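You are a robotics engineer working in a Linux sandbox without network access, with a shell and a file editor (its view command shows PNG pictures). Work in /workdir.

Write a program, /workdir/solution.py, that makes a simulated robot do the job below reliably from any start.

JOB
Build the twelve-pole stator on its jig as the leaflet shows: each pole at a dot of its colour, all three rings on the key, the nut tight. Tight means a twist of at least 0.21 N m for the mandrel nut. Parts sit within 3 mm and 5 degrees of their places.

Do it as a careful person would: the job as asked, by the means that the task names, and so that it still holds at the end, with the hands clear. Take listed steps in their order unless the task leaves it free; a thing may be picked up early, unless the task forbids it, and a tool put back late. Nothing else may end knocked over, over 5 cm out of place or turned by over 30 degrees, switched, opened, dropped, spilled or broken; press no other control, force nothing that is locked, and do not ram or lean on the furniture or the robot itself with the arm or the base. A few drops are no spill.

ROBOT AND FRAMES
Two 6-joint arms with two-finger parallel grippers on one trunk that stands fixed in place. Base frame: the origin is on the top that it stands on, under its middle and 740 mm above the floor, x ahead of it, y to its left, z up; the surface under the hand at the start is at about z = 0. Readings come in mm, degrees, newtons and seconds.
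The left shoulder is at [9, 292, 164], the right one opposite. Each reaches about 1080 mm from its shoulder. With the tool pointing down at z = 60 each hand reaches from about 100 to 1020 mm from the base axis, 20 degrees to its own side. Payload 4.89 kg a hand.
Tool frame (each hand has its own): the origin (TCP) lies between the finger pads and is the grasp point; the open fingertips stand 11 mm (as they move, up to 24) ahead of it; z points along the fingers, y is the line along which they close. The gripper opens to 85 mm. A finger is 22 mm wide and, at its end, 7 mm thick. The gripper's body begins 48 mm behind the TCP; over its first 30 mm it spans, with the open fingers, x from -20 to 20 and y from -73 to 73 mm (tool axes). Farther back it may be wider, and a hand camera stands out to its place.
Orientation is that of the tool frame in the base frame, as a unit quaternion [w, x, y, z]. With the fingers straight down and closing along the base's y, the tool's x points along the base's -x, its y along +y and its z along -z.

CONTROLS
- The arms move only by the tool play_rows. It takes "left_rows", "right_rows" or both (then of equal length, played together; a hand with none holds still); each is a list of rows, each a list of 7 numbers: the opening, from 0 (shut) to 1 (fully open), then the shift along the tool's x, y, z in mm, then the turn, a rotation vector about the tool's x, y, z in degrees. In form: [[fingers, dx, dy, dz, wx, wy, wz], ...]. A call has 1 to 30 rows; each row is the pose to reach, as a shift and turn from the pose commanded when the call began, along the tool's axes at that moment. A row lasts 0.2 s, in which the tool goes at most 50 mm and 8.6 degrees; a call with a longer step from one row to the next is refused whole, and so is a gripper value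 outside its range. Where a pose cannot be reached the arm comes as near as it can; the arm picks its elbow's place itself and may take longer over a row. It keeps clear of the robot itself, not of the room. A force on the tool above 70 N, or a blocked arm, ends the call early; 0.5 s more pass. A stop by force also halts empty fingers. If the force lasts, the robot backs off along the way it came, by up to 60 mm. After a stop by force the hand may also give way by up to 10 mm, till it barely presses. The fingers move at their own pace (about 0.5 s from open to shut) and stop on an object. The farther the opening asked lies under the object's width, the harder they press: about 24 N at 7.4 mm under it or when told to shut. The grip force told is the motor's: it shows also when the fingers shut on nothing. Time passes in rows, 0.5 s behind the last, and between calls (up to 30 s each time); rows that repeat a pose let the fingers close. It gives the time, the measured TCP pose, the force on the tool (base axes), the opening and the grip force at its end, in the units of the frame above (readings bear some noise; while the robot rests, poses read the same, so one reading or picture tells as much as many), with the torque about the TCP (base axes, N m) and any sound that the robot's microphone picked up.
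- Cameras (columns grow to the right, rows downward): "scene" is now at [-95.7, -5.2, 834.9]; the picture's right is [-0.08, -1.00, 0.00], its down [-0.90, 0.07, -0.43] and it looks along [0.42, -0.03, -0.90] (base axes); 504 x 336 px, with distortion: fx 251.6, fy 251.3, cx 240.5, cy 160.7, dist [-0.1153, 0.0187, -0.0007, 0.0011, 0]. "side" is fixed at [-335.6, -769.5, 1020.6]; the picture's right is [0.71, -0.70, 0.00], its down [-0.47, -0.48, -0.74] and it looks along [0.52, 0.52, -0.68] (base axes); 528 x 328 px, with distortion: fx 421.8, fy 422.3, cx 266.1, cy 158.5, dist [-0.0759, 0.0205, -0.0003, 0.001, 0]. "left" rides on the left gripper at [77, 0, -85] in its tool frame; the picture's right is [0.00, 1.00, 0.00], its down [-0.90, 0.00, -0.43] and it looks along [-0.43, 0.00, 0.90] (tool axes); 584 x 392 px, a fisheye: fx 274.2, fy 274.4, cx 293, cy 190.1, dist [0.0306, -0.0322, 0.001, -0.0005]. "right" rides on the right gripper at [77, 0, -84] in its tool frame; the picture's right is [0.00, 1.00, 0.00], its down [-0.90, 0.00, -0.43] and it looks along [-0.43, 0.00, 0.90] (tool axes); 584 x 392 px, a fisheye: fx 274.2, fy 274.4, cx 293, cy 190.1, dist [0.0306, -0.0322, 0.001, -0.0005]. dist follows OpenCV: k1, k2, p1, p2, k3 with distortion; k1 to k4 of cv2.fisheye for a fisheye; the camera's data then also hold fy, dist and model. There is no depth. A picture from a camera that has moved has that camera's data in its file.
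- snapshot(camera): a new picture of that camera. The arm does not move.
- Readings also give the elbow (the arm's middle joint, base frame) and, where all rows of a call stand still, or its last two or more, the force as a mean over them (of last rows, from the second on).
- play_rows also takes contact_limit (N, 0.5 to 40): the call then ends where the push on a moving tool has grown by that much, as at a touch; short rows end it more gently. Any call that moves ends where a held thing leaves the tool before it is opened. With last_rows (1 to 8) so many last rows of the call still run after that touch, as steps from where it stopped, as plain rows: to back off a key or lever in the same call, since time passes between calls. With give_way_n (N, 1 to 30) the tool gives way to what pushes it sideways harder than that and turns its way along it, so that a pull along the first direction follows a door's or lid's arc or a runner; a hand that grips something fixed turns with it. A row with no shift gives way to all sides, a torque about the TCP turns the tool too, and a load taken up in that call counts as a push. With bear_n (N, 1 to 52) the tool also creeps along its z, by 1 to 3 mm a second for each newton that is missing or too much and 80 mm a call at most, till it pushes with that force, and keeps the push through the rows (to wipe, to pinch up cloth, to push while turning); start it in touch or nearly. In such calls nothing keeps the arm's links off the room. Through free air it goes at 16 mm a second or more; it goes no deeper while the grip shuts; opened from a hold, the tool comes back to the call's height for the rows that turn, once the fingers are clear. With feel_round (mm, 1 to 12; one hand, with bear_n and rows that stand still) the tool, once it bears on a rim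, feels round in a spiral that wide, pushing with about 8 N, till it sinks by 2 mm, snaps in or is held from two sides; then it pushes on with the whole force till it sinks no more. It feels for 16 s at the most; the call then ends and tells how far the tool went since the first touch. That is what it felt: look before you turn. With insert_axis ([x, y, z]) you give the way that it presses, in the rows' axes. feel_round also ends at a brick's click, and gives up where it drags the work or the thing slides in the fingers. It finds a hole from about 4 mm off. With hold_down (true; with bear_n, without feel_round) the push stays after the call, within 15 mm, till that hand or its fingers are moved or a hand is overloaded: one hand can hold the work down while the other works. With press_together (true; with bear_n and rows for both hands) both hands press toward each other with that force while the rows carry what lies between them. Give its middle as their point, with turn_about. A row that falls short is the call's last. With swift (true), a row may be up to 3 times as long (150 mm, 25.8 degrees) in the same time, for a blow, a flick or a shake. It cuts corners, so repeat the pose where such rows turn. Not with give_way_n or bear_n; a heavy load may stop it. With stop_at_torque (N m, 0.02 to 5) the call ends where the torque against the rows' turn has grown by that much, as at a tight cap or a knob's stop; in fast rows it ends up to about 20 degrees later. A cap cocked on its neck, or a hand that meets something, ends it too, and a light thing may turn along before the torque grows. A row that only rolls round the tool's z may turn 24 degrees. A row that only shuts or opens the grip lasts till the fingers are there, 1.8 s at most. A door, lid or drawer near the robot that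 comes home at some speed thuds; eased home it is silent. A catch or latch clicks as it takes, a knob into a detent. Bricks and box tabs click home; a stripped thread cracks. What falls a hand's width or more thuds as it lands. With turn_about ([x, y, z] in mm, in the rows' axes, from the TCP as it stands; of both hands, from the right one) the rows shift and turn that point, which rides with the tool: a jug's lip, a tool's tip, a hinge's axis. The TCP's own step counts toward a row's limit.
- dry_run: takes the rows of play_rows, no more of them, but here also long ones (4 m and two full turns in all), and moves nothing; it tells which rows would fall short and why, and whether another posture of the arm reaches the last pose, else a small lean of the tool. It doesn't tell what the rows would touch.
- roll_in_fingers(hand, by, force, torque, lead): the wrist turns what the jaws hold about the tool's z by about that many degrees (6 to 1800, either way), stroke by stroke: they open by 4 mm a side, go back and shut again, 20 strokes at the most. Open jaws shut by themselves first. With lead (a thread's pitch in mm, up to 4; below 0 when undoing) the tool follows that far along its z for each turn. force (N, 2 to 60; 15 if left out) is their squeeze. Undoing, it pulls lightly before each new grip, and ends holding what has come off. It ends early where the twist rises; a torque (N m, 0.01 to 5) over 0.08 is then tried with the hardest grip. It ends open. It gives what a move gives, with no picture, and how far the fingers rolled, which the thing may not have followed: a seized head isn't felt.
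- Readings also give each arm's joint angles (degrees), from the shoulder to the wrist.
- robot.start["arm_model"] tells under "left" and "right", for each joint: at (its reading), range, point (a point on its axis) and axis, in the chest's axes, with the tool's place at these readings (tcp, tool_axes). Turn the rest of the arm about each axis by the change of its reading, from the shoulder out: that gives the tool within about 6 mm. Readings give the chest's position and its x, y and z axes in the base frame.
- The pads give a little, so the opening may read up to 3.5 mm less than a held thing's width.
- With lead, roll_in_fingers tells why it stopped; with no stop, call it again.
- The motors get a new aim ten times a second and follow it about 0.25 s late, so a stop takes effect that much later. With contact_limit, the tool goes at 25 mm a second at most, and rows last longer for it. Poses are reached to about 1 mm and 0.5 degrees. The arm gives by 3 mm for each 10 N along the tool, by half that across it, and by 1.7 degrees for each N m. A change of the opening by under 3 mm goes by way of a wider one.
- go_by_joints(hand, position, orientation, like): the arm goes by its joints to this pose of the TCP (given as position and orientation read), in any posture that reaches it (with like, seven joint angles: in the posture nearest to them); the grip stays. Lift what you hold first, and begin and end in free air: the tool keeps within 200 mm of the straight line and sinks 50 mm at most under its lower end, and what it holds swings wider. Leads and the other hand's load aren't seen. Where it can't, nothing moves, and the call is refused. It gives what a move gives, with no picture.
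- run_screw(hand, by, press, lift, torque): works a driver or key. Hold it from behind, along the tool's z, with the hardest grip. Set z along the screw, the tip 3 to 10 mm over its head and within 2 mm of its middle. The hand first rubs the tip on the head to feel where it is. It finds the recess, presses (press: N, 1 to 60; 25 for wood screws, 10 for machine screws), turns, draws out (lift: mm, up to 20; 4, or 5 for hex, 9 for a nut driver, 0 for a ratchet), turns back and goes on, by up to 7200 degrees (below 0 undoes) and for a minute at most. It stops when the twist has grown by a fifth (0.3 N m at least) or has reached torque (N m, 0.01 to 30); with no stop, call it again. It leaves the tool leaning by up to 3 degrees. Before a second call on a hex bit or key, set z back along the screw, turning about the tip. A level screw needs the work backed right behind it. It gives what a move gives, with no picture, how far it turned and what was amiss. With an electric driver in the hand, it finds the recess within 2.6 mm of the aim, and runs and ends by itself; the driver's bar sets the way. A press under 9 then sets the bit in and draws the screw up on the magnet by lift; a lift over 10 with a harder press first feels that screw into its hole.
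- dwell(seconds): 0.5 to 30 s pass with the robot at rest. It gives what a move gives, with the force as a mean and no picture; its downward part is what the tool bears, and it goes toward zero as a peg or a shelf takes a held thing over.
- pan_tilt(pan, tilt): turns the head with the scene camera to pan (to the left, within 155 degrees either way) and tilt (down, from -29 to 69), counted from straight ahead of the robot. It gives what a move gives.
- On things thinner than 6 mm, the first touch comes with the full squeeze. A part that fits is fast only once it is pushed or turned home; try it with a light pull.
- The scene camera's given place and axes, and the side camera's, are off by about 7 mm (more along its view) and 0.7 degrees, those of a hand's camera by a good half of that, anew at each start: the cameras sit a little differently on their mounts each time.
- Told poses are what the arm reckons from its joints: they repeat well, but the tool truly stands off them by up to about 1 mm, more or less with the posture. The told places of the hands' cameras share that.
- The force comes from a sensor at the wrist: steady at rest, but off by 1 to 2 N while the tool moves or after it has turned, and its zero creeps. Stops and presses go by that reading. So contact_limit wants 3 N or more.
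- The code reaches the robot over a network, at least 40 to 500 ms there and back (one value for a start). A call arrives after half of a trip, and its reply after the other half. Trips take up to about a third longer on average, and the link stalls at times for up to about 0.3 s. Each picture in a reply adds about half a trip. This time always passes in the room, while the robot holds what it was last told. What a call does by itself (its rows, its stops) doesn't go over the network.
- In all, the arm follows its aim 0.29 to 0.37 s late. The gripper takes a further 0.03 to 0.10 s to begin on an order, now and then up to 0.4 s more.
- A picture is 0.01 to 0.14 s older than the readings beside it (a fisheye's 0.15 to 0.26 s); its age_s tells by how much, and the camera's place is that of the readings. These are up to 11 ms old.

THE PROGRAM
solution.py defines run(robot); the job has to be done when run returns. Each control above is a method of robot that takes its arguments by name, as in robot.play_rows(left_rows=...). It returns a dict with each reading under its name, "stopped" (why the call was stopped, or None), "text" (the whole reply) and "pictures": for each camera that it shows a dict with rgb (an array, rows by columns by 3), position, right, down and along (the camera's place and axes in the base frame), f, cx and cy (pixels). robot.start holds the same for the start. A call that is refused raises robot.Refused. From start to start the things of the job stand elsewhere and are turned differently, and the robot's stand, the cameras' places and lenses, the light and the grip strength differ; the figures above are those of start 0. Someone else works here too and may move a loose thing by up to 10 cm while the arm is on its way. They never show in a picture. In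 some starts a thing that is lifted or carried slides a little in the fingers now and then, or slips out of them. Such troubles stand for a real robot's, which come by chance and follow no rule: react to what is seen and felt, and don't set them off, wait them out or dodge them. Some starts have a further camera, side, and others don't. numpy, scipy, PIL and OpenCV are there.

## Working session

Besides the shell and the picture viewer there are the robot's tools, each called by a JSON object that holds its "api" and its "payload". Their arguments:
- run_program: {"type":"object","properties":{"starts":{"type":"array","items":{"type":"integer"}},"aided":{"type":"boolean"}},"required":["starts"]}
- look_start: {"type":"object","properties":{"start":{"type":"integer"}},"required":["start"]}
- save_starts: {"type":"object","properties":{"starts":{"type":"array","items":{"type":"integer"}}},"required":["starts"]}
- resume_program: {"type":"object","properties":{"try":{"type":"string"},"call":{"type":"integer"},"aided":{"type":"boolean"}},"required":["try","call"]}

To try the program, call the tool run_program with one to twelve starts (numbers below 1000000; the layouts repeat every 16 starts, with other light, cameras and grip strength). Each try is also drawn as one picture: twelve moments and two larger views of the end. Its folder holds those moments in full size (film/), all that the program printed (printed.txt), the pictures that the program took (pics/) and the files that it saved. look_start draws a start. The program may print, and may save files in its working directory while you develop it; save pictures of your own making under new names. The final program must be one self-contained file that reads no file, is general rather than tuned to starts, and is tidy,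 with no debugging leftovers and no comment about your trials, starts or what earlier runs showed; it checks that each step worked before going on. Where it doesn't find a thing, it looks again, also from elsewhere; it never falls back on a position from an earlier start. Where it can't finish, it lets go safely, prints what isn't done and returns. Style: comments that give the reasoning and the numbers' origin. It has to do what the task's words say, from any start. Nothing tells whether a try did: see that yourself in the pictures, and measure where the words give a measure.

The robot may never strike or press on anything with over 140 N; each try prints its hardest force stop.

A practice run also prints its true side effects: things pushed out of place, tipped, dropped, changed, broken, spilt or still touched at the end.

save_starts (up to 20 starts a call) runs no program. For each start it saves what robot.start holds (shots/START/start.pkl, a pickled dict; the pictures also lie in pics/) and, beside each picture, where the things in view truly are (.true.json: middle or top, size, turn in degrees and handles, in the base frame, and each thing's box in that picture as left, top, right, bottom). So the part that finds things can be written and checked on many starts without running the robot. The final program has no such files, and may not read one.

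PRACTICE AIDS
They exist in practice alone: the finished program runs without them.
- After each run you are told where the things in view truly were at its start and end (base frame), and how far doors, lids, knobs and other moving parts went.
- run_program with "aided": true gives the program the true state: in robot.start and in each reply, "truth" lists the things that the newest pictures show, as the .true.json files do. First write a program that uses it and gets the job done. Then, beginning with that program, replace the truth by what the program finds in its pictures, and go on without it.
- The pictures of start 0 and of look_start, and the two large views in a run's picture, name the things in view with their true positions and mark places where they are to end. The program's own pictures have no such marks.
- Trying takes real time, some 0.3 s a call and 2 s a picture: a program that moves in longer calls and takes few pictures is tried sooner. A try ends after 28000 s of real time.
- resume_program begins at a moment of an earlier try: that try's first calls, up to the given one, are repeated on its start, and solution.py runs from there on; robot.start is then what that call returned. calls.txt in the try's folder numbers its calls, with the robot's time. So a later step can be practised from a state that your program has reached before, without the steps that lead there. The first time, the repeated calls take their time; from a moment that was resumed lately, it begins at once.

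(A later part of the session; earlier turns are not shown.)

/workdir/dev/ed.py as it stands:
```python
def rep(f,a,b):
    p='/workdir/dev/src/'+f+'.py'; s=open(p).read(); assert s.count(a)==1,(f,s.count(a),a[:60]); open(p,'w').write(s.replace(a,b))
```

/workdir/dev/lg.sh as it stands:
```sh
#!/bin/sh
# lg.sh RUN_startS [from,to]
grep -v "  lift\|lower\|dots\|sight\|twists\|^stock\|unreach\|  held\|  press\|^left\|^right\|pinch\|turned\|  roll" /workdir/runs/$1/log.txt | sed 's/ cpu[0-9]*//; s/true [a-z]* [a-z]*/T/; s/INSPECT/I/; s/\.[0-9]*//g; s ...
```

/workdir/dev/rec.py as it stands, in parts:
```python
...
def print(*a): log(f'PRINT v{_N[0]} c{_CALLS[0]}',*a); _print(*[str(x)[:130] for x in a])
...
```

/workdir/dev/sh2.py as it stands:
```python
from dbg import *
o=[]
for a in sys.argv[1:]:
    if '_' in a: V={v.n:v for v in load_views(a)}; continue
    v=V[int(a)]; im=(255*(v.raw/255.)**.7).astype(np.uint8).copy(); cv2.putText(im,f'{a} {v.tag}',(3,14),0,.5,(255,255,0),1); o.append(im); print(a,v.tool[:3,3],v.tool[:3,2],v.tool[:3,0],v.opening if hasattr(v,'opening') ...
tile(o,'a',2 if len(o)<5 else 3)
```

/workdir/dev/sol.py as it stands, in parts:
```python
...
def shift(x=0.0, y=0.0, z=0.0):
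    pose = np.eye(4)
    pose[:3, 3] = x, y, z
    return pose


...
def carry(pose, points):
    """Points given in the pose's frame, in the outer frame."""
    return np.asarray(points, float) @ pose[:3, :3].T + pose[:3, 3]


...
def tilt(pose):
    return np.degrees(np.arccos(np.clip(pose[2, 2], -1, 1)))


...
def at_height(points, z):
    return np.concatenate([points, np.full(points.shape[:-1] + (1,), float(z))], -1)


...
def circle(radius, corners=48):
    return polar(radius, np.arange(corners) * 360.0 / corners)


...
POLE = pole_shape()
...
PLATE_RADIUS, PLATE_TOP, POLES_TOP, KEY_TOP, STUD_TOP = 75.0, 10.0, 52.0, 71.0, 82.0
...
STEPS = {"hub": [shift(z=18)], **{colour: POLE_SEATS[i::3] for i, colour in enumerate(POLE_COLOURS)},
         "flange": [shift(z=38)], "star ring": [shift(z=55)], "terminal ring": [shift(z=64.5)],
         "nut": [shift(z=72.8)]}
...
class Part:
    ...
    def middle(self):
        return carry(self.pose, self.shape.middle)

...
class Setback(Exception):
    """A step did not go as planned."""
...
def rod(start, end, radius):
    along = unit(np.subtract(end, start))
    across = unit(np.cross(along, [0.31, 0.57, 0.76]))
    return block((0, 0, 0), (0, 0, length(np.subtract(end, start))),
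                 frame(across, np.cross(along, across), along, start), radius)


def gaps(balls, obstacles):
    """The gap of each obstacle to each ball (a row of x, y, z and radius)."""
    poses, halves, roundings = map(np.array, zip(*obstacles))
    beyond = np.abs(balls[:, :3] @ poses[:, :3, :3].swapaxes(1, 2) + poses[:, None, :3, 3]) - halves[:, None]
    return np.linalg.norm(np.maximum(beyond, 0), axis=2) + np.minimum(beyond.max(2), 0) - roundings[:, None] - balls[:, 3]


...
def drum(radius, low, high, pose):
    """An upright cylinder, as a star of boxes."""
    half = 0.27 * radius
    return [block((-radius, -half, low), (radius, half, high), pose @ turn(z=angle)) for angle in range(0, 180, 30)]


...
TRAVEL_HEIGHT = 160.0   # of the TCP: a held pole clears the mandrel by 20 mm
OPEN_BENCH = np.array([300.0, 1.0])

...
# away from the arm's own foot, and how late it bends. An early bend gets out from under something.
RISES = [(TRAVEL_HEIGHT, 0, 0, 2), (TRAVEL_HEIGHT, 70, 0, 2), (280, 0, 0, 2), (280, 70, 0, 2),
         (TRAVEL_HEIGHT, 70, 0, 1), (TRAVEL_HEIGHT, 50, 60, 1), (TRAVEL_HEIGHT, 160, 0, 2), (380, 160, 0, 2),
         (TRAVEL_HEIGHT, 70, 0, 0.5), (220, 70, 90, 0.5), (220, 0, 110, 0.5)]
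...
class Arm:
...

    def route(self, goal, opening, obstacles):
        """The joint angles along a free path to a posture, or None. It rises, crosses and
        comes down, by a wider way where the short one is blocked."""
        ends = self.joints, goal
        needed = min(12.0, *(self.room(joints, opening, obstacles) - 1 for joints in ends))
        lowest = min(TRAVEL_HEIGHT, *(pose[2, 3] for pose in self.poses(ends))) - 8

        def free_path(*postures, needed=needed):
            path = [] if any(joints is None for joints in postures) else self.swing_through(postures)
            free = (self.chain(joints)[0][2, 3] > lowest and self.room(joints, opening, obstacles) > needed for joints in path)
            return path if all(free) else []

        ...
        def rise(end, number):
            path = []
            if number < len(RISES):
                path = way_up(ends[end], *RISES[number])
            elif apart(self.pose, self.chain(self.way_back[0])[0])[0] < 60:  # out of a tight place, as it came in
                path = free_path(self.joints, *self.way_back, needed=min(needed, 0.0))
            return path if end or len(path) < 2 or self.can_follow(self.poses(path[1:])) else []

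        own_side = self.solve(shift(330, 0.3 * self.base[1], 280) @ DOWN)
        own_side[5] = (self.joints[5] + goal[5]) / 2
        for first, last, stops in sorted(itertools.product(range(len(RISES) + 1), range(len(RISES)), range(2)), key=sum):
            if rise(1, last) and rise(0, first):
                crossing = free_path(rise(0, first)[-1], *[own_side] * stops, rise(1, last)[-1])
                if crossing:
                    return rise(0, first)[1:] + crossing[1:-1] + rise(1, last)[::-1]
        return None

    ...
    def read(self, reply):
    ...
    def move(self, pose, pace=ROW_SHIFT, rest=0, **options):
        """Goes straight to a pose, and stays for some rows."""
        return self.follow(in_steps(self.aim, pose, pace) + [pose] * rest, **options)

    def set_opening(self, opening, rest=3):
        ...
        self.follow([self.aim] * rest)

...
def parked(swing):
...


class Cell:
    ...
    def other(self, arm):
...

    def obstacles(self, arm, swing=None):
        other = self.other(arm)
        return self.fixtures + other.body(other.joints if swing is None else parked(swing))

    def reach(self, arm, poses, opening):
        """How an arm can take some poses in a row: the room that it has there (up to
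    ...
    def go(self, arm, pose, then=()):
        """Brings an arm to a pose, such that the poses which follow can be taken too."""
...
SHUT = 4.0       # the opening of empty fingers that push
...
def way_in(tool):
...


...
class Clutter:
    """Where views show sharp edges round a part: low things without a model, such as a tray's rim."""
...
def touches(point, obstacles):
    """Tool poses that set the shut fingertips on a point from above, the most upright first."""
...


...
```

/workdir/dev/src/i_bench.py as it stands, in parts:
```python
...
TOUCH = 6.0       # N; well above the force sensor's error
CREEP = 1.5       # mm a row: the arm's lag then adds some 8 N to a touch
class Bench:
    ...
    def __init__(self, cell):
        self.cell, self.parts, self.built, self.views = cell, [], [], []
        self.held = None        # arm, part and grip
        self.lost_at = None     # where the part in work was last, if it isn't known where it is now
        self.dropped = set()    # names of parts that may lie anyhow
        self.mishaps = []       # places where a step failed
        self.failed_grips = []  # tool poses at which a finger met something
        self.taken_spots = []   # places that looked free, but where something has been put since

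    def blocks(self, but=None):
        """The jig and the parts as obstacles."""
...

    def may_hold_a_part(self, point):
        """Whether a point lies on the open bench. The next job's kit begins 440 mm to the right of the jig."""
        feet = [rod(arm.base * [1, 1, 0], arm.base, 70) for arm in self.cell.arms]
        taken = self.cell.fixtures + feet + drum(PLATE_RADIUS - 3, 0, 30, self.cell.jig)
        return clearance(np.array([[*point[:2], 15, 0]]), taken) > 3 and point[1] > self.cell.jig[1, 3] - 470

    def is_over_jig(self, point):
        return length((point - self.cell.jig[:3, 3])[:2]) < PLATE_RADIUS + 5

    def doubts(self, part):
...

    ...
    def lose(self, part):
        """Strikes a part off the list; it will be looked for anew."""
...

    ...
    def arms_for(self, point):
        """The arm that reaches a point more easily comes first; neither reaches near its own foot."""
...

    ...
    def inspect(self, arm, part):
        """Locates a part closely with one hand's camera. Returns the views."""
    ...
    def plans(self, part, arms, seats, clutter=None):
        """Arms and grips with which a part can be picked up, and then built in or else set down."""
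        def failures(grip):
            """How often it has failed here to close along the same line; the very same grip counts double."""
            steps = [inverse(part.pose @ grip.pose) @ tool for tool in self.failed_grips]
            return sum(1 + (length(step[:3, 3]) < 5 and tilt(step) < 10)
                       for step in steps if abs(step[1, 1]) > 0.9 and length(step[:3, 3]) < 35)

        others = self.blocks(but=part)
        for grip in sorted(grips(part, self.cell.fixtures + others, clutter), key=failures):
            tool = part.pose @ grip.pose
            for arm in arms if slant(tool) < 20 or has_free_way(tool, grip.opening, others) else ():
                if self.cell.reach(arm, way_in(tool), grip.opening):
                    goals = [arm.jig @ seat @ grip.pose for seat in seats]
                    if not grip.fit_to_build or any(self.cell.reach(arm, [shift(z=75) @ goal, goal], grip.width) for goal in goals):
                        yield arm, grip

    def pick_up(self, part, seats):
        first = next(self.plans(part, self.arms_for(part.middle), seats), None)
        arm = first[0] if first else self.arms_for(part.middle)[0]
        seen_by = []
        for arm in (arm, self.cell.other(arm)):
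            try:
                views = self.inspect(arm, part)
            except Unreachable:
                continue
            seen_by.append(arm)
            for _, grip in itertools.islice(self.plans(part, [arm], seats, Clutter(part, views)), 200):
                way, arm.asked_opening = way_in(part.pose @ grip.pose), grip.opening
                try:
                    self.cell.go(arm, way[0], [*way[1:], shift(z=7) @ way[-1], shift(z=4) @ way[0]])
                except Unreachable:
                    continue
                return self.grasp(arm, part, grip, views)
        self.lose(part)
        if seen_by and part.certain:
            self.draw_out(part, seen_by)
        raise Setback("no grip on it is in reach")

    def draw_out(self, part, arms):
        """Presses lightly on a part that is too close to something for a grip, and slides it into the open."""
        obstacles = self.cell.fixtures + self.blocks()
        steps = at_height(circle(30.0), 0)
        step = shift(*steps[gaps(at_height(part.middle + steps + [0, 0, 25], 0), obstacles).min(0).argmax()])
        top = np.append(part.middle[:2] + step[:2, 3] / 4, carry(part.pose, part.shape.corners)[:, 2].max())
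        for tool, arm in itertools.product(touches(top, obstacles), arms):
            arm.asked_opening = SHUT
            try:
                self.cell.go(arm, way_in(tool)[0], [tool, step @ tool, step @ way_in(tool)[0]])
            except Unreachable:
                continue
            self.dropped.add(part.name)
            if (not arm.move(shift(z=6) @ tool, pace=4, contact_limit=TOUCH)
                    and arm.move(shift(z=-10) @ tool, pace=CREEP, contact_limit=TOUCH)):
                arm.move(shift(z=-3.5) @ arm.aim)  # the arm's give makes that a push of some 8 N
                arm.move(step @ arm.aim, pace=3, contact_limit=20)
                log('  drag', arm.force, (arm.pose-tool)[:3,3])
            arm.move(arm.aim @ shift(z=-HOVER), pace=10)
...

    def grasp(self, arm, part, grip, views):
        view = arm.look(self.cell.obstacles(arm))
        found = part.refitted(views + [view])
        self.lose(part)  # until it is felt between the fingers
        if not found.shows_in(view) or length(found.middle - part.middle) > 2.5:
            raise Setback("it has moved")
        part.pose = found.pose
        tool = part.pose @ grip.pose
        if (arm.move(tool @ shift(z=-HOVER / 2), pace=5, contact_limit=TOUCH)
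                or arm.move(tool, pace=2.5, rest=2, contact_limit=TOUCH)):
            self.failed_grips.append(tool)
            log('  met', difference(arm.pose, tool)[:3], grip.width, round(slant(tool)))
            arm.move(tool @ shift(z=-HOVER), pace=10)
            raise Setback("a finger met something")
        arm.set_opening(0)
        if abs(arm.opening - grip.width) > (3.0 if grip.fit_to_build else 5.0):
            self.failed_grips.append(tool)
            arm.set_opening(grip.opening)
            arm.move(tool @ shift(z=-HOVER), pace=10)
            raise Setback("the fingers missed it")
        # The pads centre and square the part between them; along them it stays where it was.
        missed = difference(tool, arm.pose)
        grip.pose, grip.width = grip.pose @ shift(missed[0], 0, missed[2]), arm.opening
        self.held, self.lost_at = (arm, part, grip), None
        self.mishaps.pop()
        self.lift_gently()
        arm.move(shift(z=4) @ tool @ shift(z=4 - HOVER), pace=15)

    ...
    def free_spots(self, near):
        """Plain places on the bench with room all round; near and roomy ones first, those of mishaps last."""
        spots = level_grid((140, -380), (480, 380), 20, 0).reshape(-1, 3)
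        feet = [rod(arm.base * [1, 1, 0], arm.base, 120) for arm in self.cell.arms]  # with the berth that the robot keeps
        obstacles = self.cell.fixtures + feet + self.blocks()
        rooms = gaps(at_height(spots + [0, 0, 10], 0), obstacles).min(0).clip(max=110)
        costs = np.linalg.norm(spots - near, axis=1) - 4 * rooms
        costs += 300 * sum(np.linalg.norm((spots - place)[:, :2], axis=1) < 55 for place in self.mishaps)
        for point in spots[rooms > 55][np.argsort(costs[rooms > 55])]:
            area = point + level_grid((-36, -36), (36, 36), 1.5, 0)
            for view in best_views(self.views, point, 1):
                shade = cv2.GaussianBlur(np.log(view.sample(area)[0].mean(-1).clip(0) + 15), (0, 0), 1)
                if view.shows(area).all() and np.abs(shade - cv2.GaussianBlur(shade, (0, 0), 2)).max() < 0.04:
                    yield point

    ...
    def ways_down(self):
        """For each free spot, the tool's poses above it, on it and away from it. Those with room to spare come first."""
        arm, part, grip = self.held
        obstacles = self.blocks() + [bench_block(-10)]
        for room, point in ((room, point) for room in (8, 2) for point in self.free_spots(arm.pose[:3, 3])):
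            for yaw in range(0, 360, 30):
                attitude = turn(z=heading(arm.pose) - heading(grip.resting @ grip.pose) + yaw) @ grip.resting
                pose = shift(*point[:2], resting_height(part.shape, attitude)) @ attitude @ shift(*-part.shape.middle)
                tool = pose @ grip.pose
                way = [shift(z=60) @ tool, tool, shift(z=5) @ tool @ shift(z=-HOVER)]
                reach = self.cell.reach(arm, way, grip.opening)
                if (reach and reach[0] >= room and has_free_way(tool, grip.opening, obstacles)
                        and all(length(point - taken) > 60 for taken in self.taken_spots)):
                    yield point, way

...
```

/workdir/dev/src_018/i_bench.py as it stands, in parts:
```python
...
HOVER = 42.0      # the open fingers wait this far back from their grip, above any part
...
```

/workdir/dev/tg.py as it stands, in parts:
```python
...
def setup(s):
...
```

```bash
cd /workdir/dev; sh lg.sh 030_start3 | sed -n 4,30p; echo; grep -B4 -m3 "fell short" ../runs/030_start7/log.txt | cut -c1-200; echo; sh lg.sh 030_start11 | awk '/148/{f=1} f' | head -34; sh lg.sh 030_start15 | awk '/DROPPED .66/{f=1} f' | head -12
```

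```text
 grasp [ 0 0 57 ] slant 0 0 20 31 True
PRINT v30 red: DROPPED [142 306]
I v34 right red [159 346 9] 172 90 T [160, 347, 9] y172 t90
 grasp [-0 17 20 ] slant 90 14 42 52 False
 set down [259 379 8]
I v37 right red [260 379 9] 172 91 T [261, 380, 9] y172 t90
 grasp [-1 22 18] slant 90 15 30 41 False
 set down [400 380 24]
I v40 left red [403 383 8] -170 90 T [404, 384, 9] y-170 t90
 grasp [-1 22 17] slant 90 14 30 41 False
 set down [400 380 23]
I v43 left red [399 389 8] -150 90 T [400, 390, 9] y-150 t90
 grasp [-1 22 11] slant 90 14 30 41 False
 set down [400 379 23 ]
I v46 left red [402 387 9] -168 90 T [403, 388, 9] y-168 t90
 grasp [-1 22 17] slant 90 14 30 41 False
 set down [399 380 23]
I v49 left red [397 394 8] -151 90 T [398, 395, 9] y-151 t90
 grasp [-1 22 11] slant 90 14 30 41 False
 set down [399 380 23]
I v52 left red [401 387 9] -164 90 T [403, 388, 9] y-164 t90
 grasp [-1 21 18 ] slant 90 14 30 41 False
 set down [399 380 23]
I v55 left red [400 388 8] -151 90 T [401, 389, 9] y-151 t90
 grasp [-1 22 17] slant 90 14 30 41 False
 set down [399 379 23 ]
I v58 left red [402 385 8] -162 90 T [403, 386, 9] y-162 t90

  unreachable True 1 [  56.94 -314.19   50.7 ] (row 1: the arm would meet the other arm; short by 34.0 mm and 7.0 degrees; no clear posture reaches the last 
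  unreachable True 1 [  57.85 -308.1    50.89] (row 1: the arm would meet the robot's body; short by 35.0 mm and 21.0 degrees; no clear posture reaches the l
  unreachable True 1 [  57.27 -307.65   50.89] (row 1: the arm would meet the robot's body; short by 32.0 mm and 13.0 degrees; no clear posture reaches the l
  unreachable True 1 [  56.58 -307.37   50.89] (row 1: the arm would meet the robot's body; short by 19.0 mm and 5.0 degrees; no clear posture reaches the la
PRINT v34 c223 red: the left arm fell short
--
  unreachable True 1 [  56.94 -314.11   50.9 ] (row 1: the arm would meet the robot's body; short by 33.0 mm and 7.0 degrees; no clear posture reaches the la
  unreachable True 1 [  57.85 -308.02   51.08] (row 1: the arm would meet the robot's body; short by 34.0 mm and 20.0 degrees; no clear posture reaches the l
  unreachable True 1 [  57.26 -307.57   51.08] (row 1: the arm would meet the robot's body; short by 30.0 mm and 12.0 degrees; no clear posture reaches the l
  unreachable True 1 [  56.58 -307.29   51.08] (row 1: the arm would meet the robot's body; short by 15.0 mm and 4.0 degrees; no clear posture reaches the la
PRINT v38 c266 red: the left arm fell short
--
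  unreachable True 1 [  57.23 -313.88   51.09] (row 1: the arm would meet the other arm; short by 32.0 mm and 7.0 degrees; no clear posture reaches the last 
  unreachable True 1 [  58.14 -307.79   51.27] (row 1: the arm would meet the robot's body; short by 34.0 mm and 21.0 degrees; no clear posture reaches the l
  unreachable True 1 [  57.55 -307.34   51.27] (row 1: the arm would meet the robot's body; short by 32.0 mm and 13.0 degrees; no clear posture reaches the l
  unreachable True 1 [  56.87 -307.06   51.27] (row 1: the arm would meet the robot's body; short by 17.0 mm and 4.0 degrees; no clear posture reaches the la
PRINT v52 c357 red: the left arm fell short

PRINT v89 red: DROPPED [ 148 -325]
I v93 left red [ 162 -341 8] -166 91 T [163, -341, 9] y-166 t90
 met [-0 -0 6] 41 14
PRINT v94 red: a finger met something
I v98 left red [ 161 -341 8] -166 91 T [163, -341, 9] y-166 t90
 met [ 0 -0 5] 41 15
PRINT v99 red: a finger met something
I v103 left red [ 161 -341 8 ] -166 91 T [163, -341, 9] y-166 t90
 met [ 0 -0 4] 41 14
PRINT v104 red: a finger met something
I v109 left red [ 161 -341 8] -166 91 T [163, -341, 9] y-166 t90
 met [ 0 -0 7] 41 29
PRINT v110 red: a finger met something
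I v114 left red [ 161 -341 8] -166 91 T [163, -341, 9] y-166 t90
 met [0 0 1] 41 30
PRINT v115 red: a finger met something
I v119 left red [ 161 -341 8] -167 91 T [163, -342, 9] y-166 t90
 met [-0 0 2] 41 44
PRINT v120 red: a finger met something
I v124 left red [ 160 -344 8] -168 91 T [162, -345, 9] y-167 t90
PRINT v125 red: the fingers missed it
I v129 left red [ 154 -380 8] -79 91 T [154, -380, 9] y-79 t90
PRINT v129 red: no grip on it is in reach
I v134 left red [ 154 -380 8] -79 90 T [154, -380, 9] y-79 t90
PRINT v134 red: no grip on it is in reach
I v138 left red [ 154 -380 8] -80 90 T [154, -380, 9] y-79 t90
PRINT v138 red: no grip on it is in reach
I v142 left red [ 154 -380 8] -80 91 T [154, -380, 9] y-79 t90
PRINT v142 red: no grip on it is in reach
I v146 left red [ 154 -380 8] -79 90 T [154, -380, 9] y-79 t90
PRINT v146 red: no grip on it is in reach
I v150 left red [ 154 -380 8] -79 90 T [154, -380, 9] y-79 t90
PRINT v150 red: no grip on it is in reach
I v155 left red [ 154 -380 8] -79 90 T [154, -380, 9] y-79 t90
PRINT v78 red: DROPPED [66 81]
I v82 right red [-21 49 13] -91 90 T [-20, 50, 15] y-91 t90
PRINT v82 red: no grip on it is in reach
I v86 right red [-20 50 14] -100 89 T [-21, 51, 15] y-90 t90
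PRINT v86 red: no grip on it is in reach
I v91 right red [-21 50 13] -91 90 T [-21, 51, 15] y-88 t90
PRINT v91 red: no grip on it is in reach
I v95 right red [-21 50 13] -87 90 T [-21, 51, 15] y-87 t90
PRINT v95 red: no grip on it is in reach
I v99 right red [-21 50 13] -104 89 T [-21, 51, 15] y-87 t90
PRINT v99 red: no grip on it is in reach
I v103 right red [-21 50 13] -87 90 T [-21, 51, 15] y-87 t90
```

```bash
cd /workdir/dev; sed -n 216,226p ../runs/030_start7/calls.txt | tr '\n' ' '; grep -B8 -m1 "no grip" ../runs/030_start15/log.txt | cut -c1-200 | tail -4; grep -B8 "PRINT v134" ../runs/030_start11/log.txt | cut -c1-200; python3 sh2.py 030_start11 93 128 030_start15 80 030_start7 33
```

```text
216 364.4 s dry_run 217 364.8 s dry_run 218 365.1 s dry_run 219 365.5 s dry_run 220 365.8 s dry_run 221 369.3 s play_rows 222 370.3 s go_by_joints 223 372.7 s play_rows 224 373.3 s dry_run 225 373.7 s dry_run 226 378.6 s play_rows   unreachable False 17 [ 55.3  118.91 232.3 ] (row 13: the arm would meet the other arm; short by 12.0 mm and 2.0 degrees; no clear posture reaches the last
stock 13 red -18,50 t93 m0.6; blue 160,174 t1 m1.0; yell 41,-157 t1 m1.1; blue 285,-144 t1 m0.9; yell 305,193 t2 m0.7; yell 305,255 t1 m0.8; yell 431,292 t1 m0.7; blue 284,-274 t1 m0.6; blue 215,-279 
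INSPECT v82 c594 cpu207 right red [-21.22  49.68  13.44] -91 90 true red pole [-20.0, 50.0, 15.0] y-91.0 t90
PRINT v82 c622 red: no grip on it is in reach
  twists 129 [0.0, 1.0] 
stock 14 yell 125,-246 t1 m0.6; red 155,-380 t91 m0.6; blue 262,-360 t1 m0.7; yell 146,-217 t1 m0.6; yell 300,147 t1 m0.8; yell 298,285 t1 m0.7; yell 316,214 t0 m0.9; blue 337,-256 t2 m0.5; blue 429,-
  unreachable False 14 [ 146.54 -381.18   82.33] (row 9: the arm would meet the other arm; short by 32.0 mm and 0.0 degrees; no clear posture reaches the last 
  unreachable False 16 [ 146.54 -381.18   82.33] (row 11: the arm would meet the other arm; short by 28.0 mm and 0.0 degrees; no clear posture reaches the last
INSPECT v134 c1034 cpu370 left red [ 154.34 -380.5     8.13] -79 90 true red pole [154.0, -380.0, 9.0] y-79.0 t90
  unreachable True 1 [ 150.53 -374.03   30.31] (row 1: the arm would meet the other arm; short by 53.0 mm and 14.0 degrees; no clear posture reaches the last
  unreachable True 1 [ 157.4  -372.71   30.31] (row 1: the arm would meet the other arm; short by 49.0 mm and 13.0 degrees; no clear posture reaches the last
  unreachable True 1 [ 159.37 -372.33   30.31] (row 1: the arm would meet the other arm; short by 47.0 mm and 12.0 degrees; no clear posture reaches the last
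PRINT v134 c1037 red: no grip on it is in reach
93 [ 168.4 -340.9   67. ] [-0.25 -0.03 -0.97] [ 0.94  0.23 -0.25] 
128 [ 175.1 -378.1  123.3] [-0.34 -0.04 -0.94] [ 0.93  0.12 -0.34] 
80 [ -6.3  67.  139.9] [-0.2  -0.28 -0.94] [ 0.55  0.76 -0.34] 
33 [  62.9 -291.   124.5] [ 0.   -0.34 -0.94] [-0.    0.94 -0.34] 
```

View /workdir/pics/a.png

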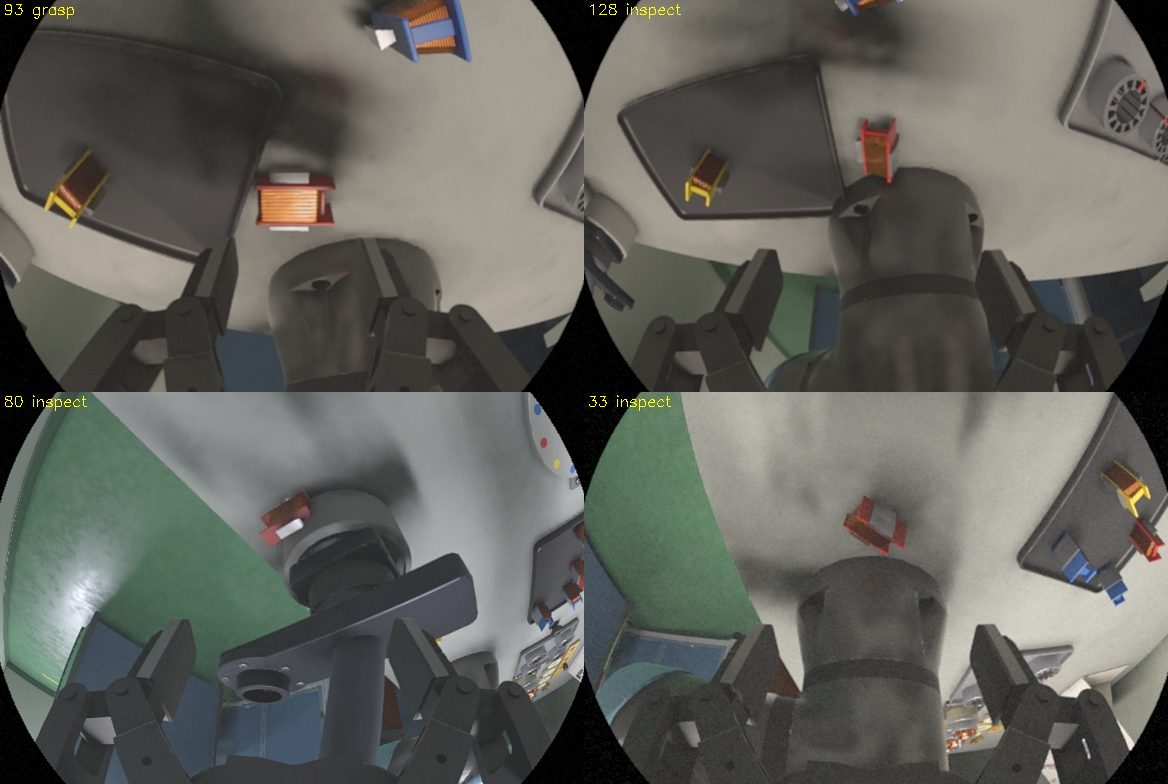

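```bash
cd /workdir/dev; cp -r src src_030; cat > /tmp/e11.py <<'EOF'
import sys,re; sys.path.insert(0,'/workdir/dev')
from ed import rep
# feet
rep('g_cell','''    def obstacles(self, arm, swing=None):
''','''    def feet(self, radius):
        return [rod(arm.base * [1, 1, 0], arm.base, radius) for arm in self.arms]

    def obstacles(self, arm, swing=None):
''')
rep('i_bench','''        feet = [rod(arm.base * [1, 1, 0], arm.base, 70) for arm in self.cell.arms]
        taken = self.cell.fixtures + feet + drum(''','''        taken = self.cell.fixtures + self.cell.feet(70) + drum(''')
rep('i_bench','''        feet = [rod(arm.base * [1, 1, 0], arm.base, 120) for arm in self.cell.arms]  # with the berth that the robot keeps
        obstacles = self.cell.fixtures + feet + self.blocks()
        rooms = gaps(at_height(spots + [0, 0, 10], 0), obstacles).min(0).clip(max=110)
''','''        rooms = self.room_round(spots + [0, 0, 10]).clip(max=110)
''')
rep('i_bench','''    def is_over_jig(self, point):
''','''    def room_round(self, points):
        obstacles = self.cell.fixtures + self.cell.feet(120) + self.blocks()  # 120: with the berth that the robot keeps
        return gaps(at_height(points, 0), obstacles).min(0)

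    def is_over_jig(self, point):
''')
p='/workdir/dev/src/i_bench.py'; s=open(p).read()
s=s[:s.index('    def pick_up')]+'''    def pick_up(self, part, seats):
        first = next(self.plans(part, self.arms_for(part.middle), seats), None)
        arm = first[0] if first else self.arms_for(part.middle)[0]
        seen_by = []
        for arm in (arm, self.cell.other(arm)):
            try:
                views = self.inspect(arm, part)
            except Unreachable:
                continue
            seen_by.append(arm)
            if self.doubts(part) % 4 == 3 and tilt(part.pose) > 45:  # it lies against something that has no model
                break
            for _, grip in itertools.islice(self.plans(part, [arm], seats, Clutter(part, views)), 200):
                way, arm.asked_opening = way_in(part.pose @ grip.pose), grip.opening
                try:
                    self.cell.go(arm, way[0], [*way[1:], shift(z=7) @ way[-1], shift(z=4) @ way[0]])
                except Unreachable:
                    continue
                return self.grasp(arm, part, grip, views)
        self.lose(part)
        if part.certain:
            self.draw_out(part, seen_by)
        raise Setback("there is no good grip on it")

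    def draw_out(self, part, arms):
        """Presses lightly on a part that is too close to something for a grip, and slides it into the open."""
        steps = at_height(circle(30.0), 0)
        steps = steps[part.middle[0] + steps[:, 0] > min(20, part.middle[0])]  # not toward the bench's near edge
        step = shift(*steps[self.room_round(part.middle + steps + [0, 0, 25]).argmax()])
        top = np.append(part.middle[:2] + step[:2, 3] / 4, carry(part.pose, part.shape.corners)[:, 2].max())
        for tool, arm in itertools.product(touches(top, self.cell.fixtures + self.blocks()), arms):
            arm.asked_opening = SHUT
            hover, above, below = way_in(tool)[0], shift(z=6) @ tool, shift(z=-10) @ tool
            try:
                self.cell.go(arm, hover, [above, below, step @ tool, step @ hover])
            except Unreachable:
                continue
            self.dropped.add(part.name)
            if not arm.move(above, pace=4, contact_limit=TOUCH) and arm.move(below, pace=CREEP, contact_limit=TOUCH):
                arm.move(shift(z=-3.5) @ arm.aim)  # the arm's give makes that a push of some 8 N
                arm.move(step @ arm.aim, pace=3, contact_limit=20)
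            arm.move(arm.aim @ shift(z=-HOVER), pace=10)
            return

'''+s[s.index('    def grasp'):]; open(p,'w').write(s)
rep('i_bench','''        tool = part.pose @ grip.pose
        if (arm.move(tool @ shift(z=-HOVER / 2), pace=5, contact_limit=TOUCH)
                or arm.move(tool, pace=2.5, rest=2, contact_limit=TOUCH)):
            self.failed_grips.append(tool)
''','''        tool = part.pose @ grip.pose
        self.failed_grips.append(tool)
        if (arm.move(tool @ shift(z=-HOVER / 2), pace=5, contact_limit=TOUCH)
                or arm.move(tool, pace=2.5, rest=2, contact_limit=TOUCH)):
''')
rep('i_bench','''            self.failed_grips.append(tool)
            arm.set_opening(grip.opening)
''','''            arm.set_opening(grip.opening)
''')
rep('i_bench','''        self.mishaps.pop()
''','''        del self.mishaps[-1], self.failed_grips[-1]
''')
rep('i_bench','''        self.lose(part)  # until it is felt between the fingers
''','''        self.lose(part)  # the step counts as failed until the part is felt between the fingers
''')
rep('i_bench','''# tool poses at which a finger met something''','''# tool poses at which a grip failed''')
rep('i_bench','''        for room, point in ((room, point) for room in (8, 2) for point in self.free_spots(arm.pose[:3, 3])):
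            for yaw in range(0, 360, 30):
''','''        first_yaw = 120 if tilt(grip.resting) > 20 else 0  # one that can't be righted yet is turned, for other grips
        for room, point in ((room, point) for room in (8, 2) for point in self.free_spots(arm.pose[:3, 3])):
            for yaw in range(first_yaw, first_yaw + 360, 30):
''')
# low carry
rep('f_arm','''OPEN_BENCH = ''','''CARRY_HEIGHT = 125.0    # a held pole clears the others by 20 mm, and would not fall far
OPEN_BENCH = ''')
rep('f_arm','''RISES = [(TRAVEL_HEIGHT, 0, 0, 2), (TRAVEL_HEIGHT, 70, 0, 2), (280, 0, 0, 2), (280, 70, 0, 2),
''','''RISES = [(CARRY_HEIGHT, 0, 0, 2), (TRAVEL_HEIGHT, 0, 0, 2), (TRAVEL_HEIGHT, 70, 0, 2), (280, 0, 0, 2), (280, 70, 0, 2),
''')
rep('f_arm','''    def route(self, goal, opening, obstacles):
''','''    def may_stay_low(self, crossing):
        """Whether a held part passes over the loose ones, and beside the mandrel unless it is bound for it."""
        if self.asked_opening > 0:
            return False
        poses = np.array(self.poses(crossing))
        off_axis = np.linalg.norm((poses @ shift(z=24) - self.jig)[:, :2, 3], axis=1)
        return poses[:, 2, 3].min() > CARRY_HEIGHT - 5 and off_axis.min() >= min(55, off_axis[0], off_axis[-1])

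    def route(self, goal, opening, obstacles):
''')
rep('f_arm','''        for first, last, stops in sorted(itertools.product(range(len(RISES) + 1), range(len(RISES)), range(2)), key=sum):
            if rise(1, last) and rise(0, first):
                crossing = free_path(rise(0, first)[-1], *[own_side] * stops, rise(1, last)[-1])
                if crossing:
''','''        lowest_rise = int(self.asked_opening > 0)  # an empty hand has no need to stay low
        ways = itertools.product(range(lowest_rise, len(RISES) + 1), range(lowest_rise, len(RISES)), (0, 2))
        for first, last, detour in sorted(ways, key=lambda way: (sum(way), way[2])):
            if rise(1, last) and rise(0, first):
                crossing = free_path(rise(0, first)[-1], *[own_side] * bool(detour), rise(1, last)[-1])
                if crossing and (first and last or self.may_stay_low(crossing)):
''')
rep('f_arm','''        if self.asked_opening > 0:
            return False
        poses = np.array(self.poses(crossing))
''','''        poses = np.array(self.poses(np.vstack([np.linspace(a, b, 6) for a, b in zip(crossing, crossing[1:] or crossing)])))
''')
rep('f_arm','off_axis.min() >= min(55, off_axis[0], off_axis[-1])','off_axis.min() > min(50, off_axis[0], off_axis[-1]) - 1')
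EOF
python3 /tmp/e11.py; sh mk.sh; cat > u10.py <<'EOF'
from tg import *
for s in map(int,sys.argv[1:]):
    j=setup(s); b=j.bench; c=j.cell; o=[]
    for a in c.arms: a.can_follow=lambda *a,**k: True
    for k,p in enumerate(b.parts):
        pl=next(b.plans(p,b.arms_for(p.middle),STEPS[p.name]),None)
        if not pl: continue
        a,g=pl; w=way_in(p.pose@g.pose); _,a.joints,sw=c.reach(a,w,g.opening); a.pose=w[0]; a.asked_opening=0
        seat=STEPS[p.name][k%len(STEPS[p.name])]; goal=a.jig@seat@g.pose; h=14+(POLES_TOP if p.shape is POLE else STUD_TOP)
        r=c.reach(a,[shift(z=h-seat[2,3])@goal,goal],g.width)
        if r:
            path=a.route(r[1],g.width,c.obstacles(a,sw))
            if path:
                P=np.array(a.poses(path)); z=P[:,2,3]; d=np.linalg.norm((P-a.jig)[:,:2,3],axis=1)
                o.append(f'{p.name[:3]} n{len(z)} z{np.median(z[4:]):.0f}/{z[4:].min():.0f}/{z.max():.0f}')
            else: o.append('NONE')
        a.asked_opening=85; a.joints=parked(10.)
    print(s,'; '.join(o))
EOF
OMP_NUM_THREADS=1 python3 u10.py 3 7 13
```

```text
3 hub n14 z125/121/126; red n22 z130/123/133; blu n14 z128/123/137; red n28 z126/123/127; yel n27 z144/123/160; blu n26 z146/123/160; red n12 z125/123/126; yel n16 z145/123/160; blu n26 z134/123/139; red n28 z129/123/131; yel n15 z163/123/165; blu n21 z127/123/128; fla n47 z128/125/129; sta n14 z125/118/125; ter n51 z126/117/127
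7 hub n19 z145/121/159; red n14 z127/123/132; blu n15 z128/123/131; red n12 z125/123/131; yel n18 z145/123/160; blu n21 z153/123/162; red n12 z125/123/125; yel n32 z149/123/160; blu n35 z138/123/144; red n18 z138/123/151; yel n21 z167/123/173; blu n15 z125/123/126; fla n26 z129/126/129; sta n15 z125/118/126; ter n28 z125/117/125
13 hub n33 z125/121/125; red n18 z128/123/130; blu n19 z135/123/143; red n16 z126/123/128; yel n15 z145/123/160; blu n19 z147/123/160; red n12 z125/123/129; yel n16 z151/123/165; blu n37 z135/123/139; red n25 z129/123/132; yel n13 z160/123/170; blu n18 z126/123/127; fla n16 z141/129/160; sta n33 z125/118/125; ter n14 z125/117/126
```

```bash
cd /workdir && wc -l dev/src/*.py && cat dev/fin.sh dev/mk.sh
```

```text
   102 dev/src/a_head.py
   169 dev/src/b_shapes.py
   245 dev/src/c_view.py
   118 dev/src/d_jig.py
   326 dev/src/e_parts.py
   340 dev/src/f_arm.py
   129 dev/src/g_cell.py
   138 dev/src/h_grips.py
   376 dev/src/i_bench.py
   295 dev/src/j_job.py
  2238 total
#!/bin/sh
# builds the final solution.py: the sources without their log lines
cd /workdir/dev; cat src/*.py | grep -v "^ *log(\|: log(" | sed 's/touched = arm.move/arm.move/' > ../solution.py; python3 -c "import ast;ast.parse(open('/workdir/solution.py').read())"; grep -n "[^.]log(\|[^a-z]trh\?(" ../solution.py
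#!/bin/sh
cd /workdir/dev; cat src/*.py > sol.py; cat sol.py rec.py > ../solution.py; echo "log=print" >> sol.py
```

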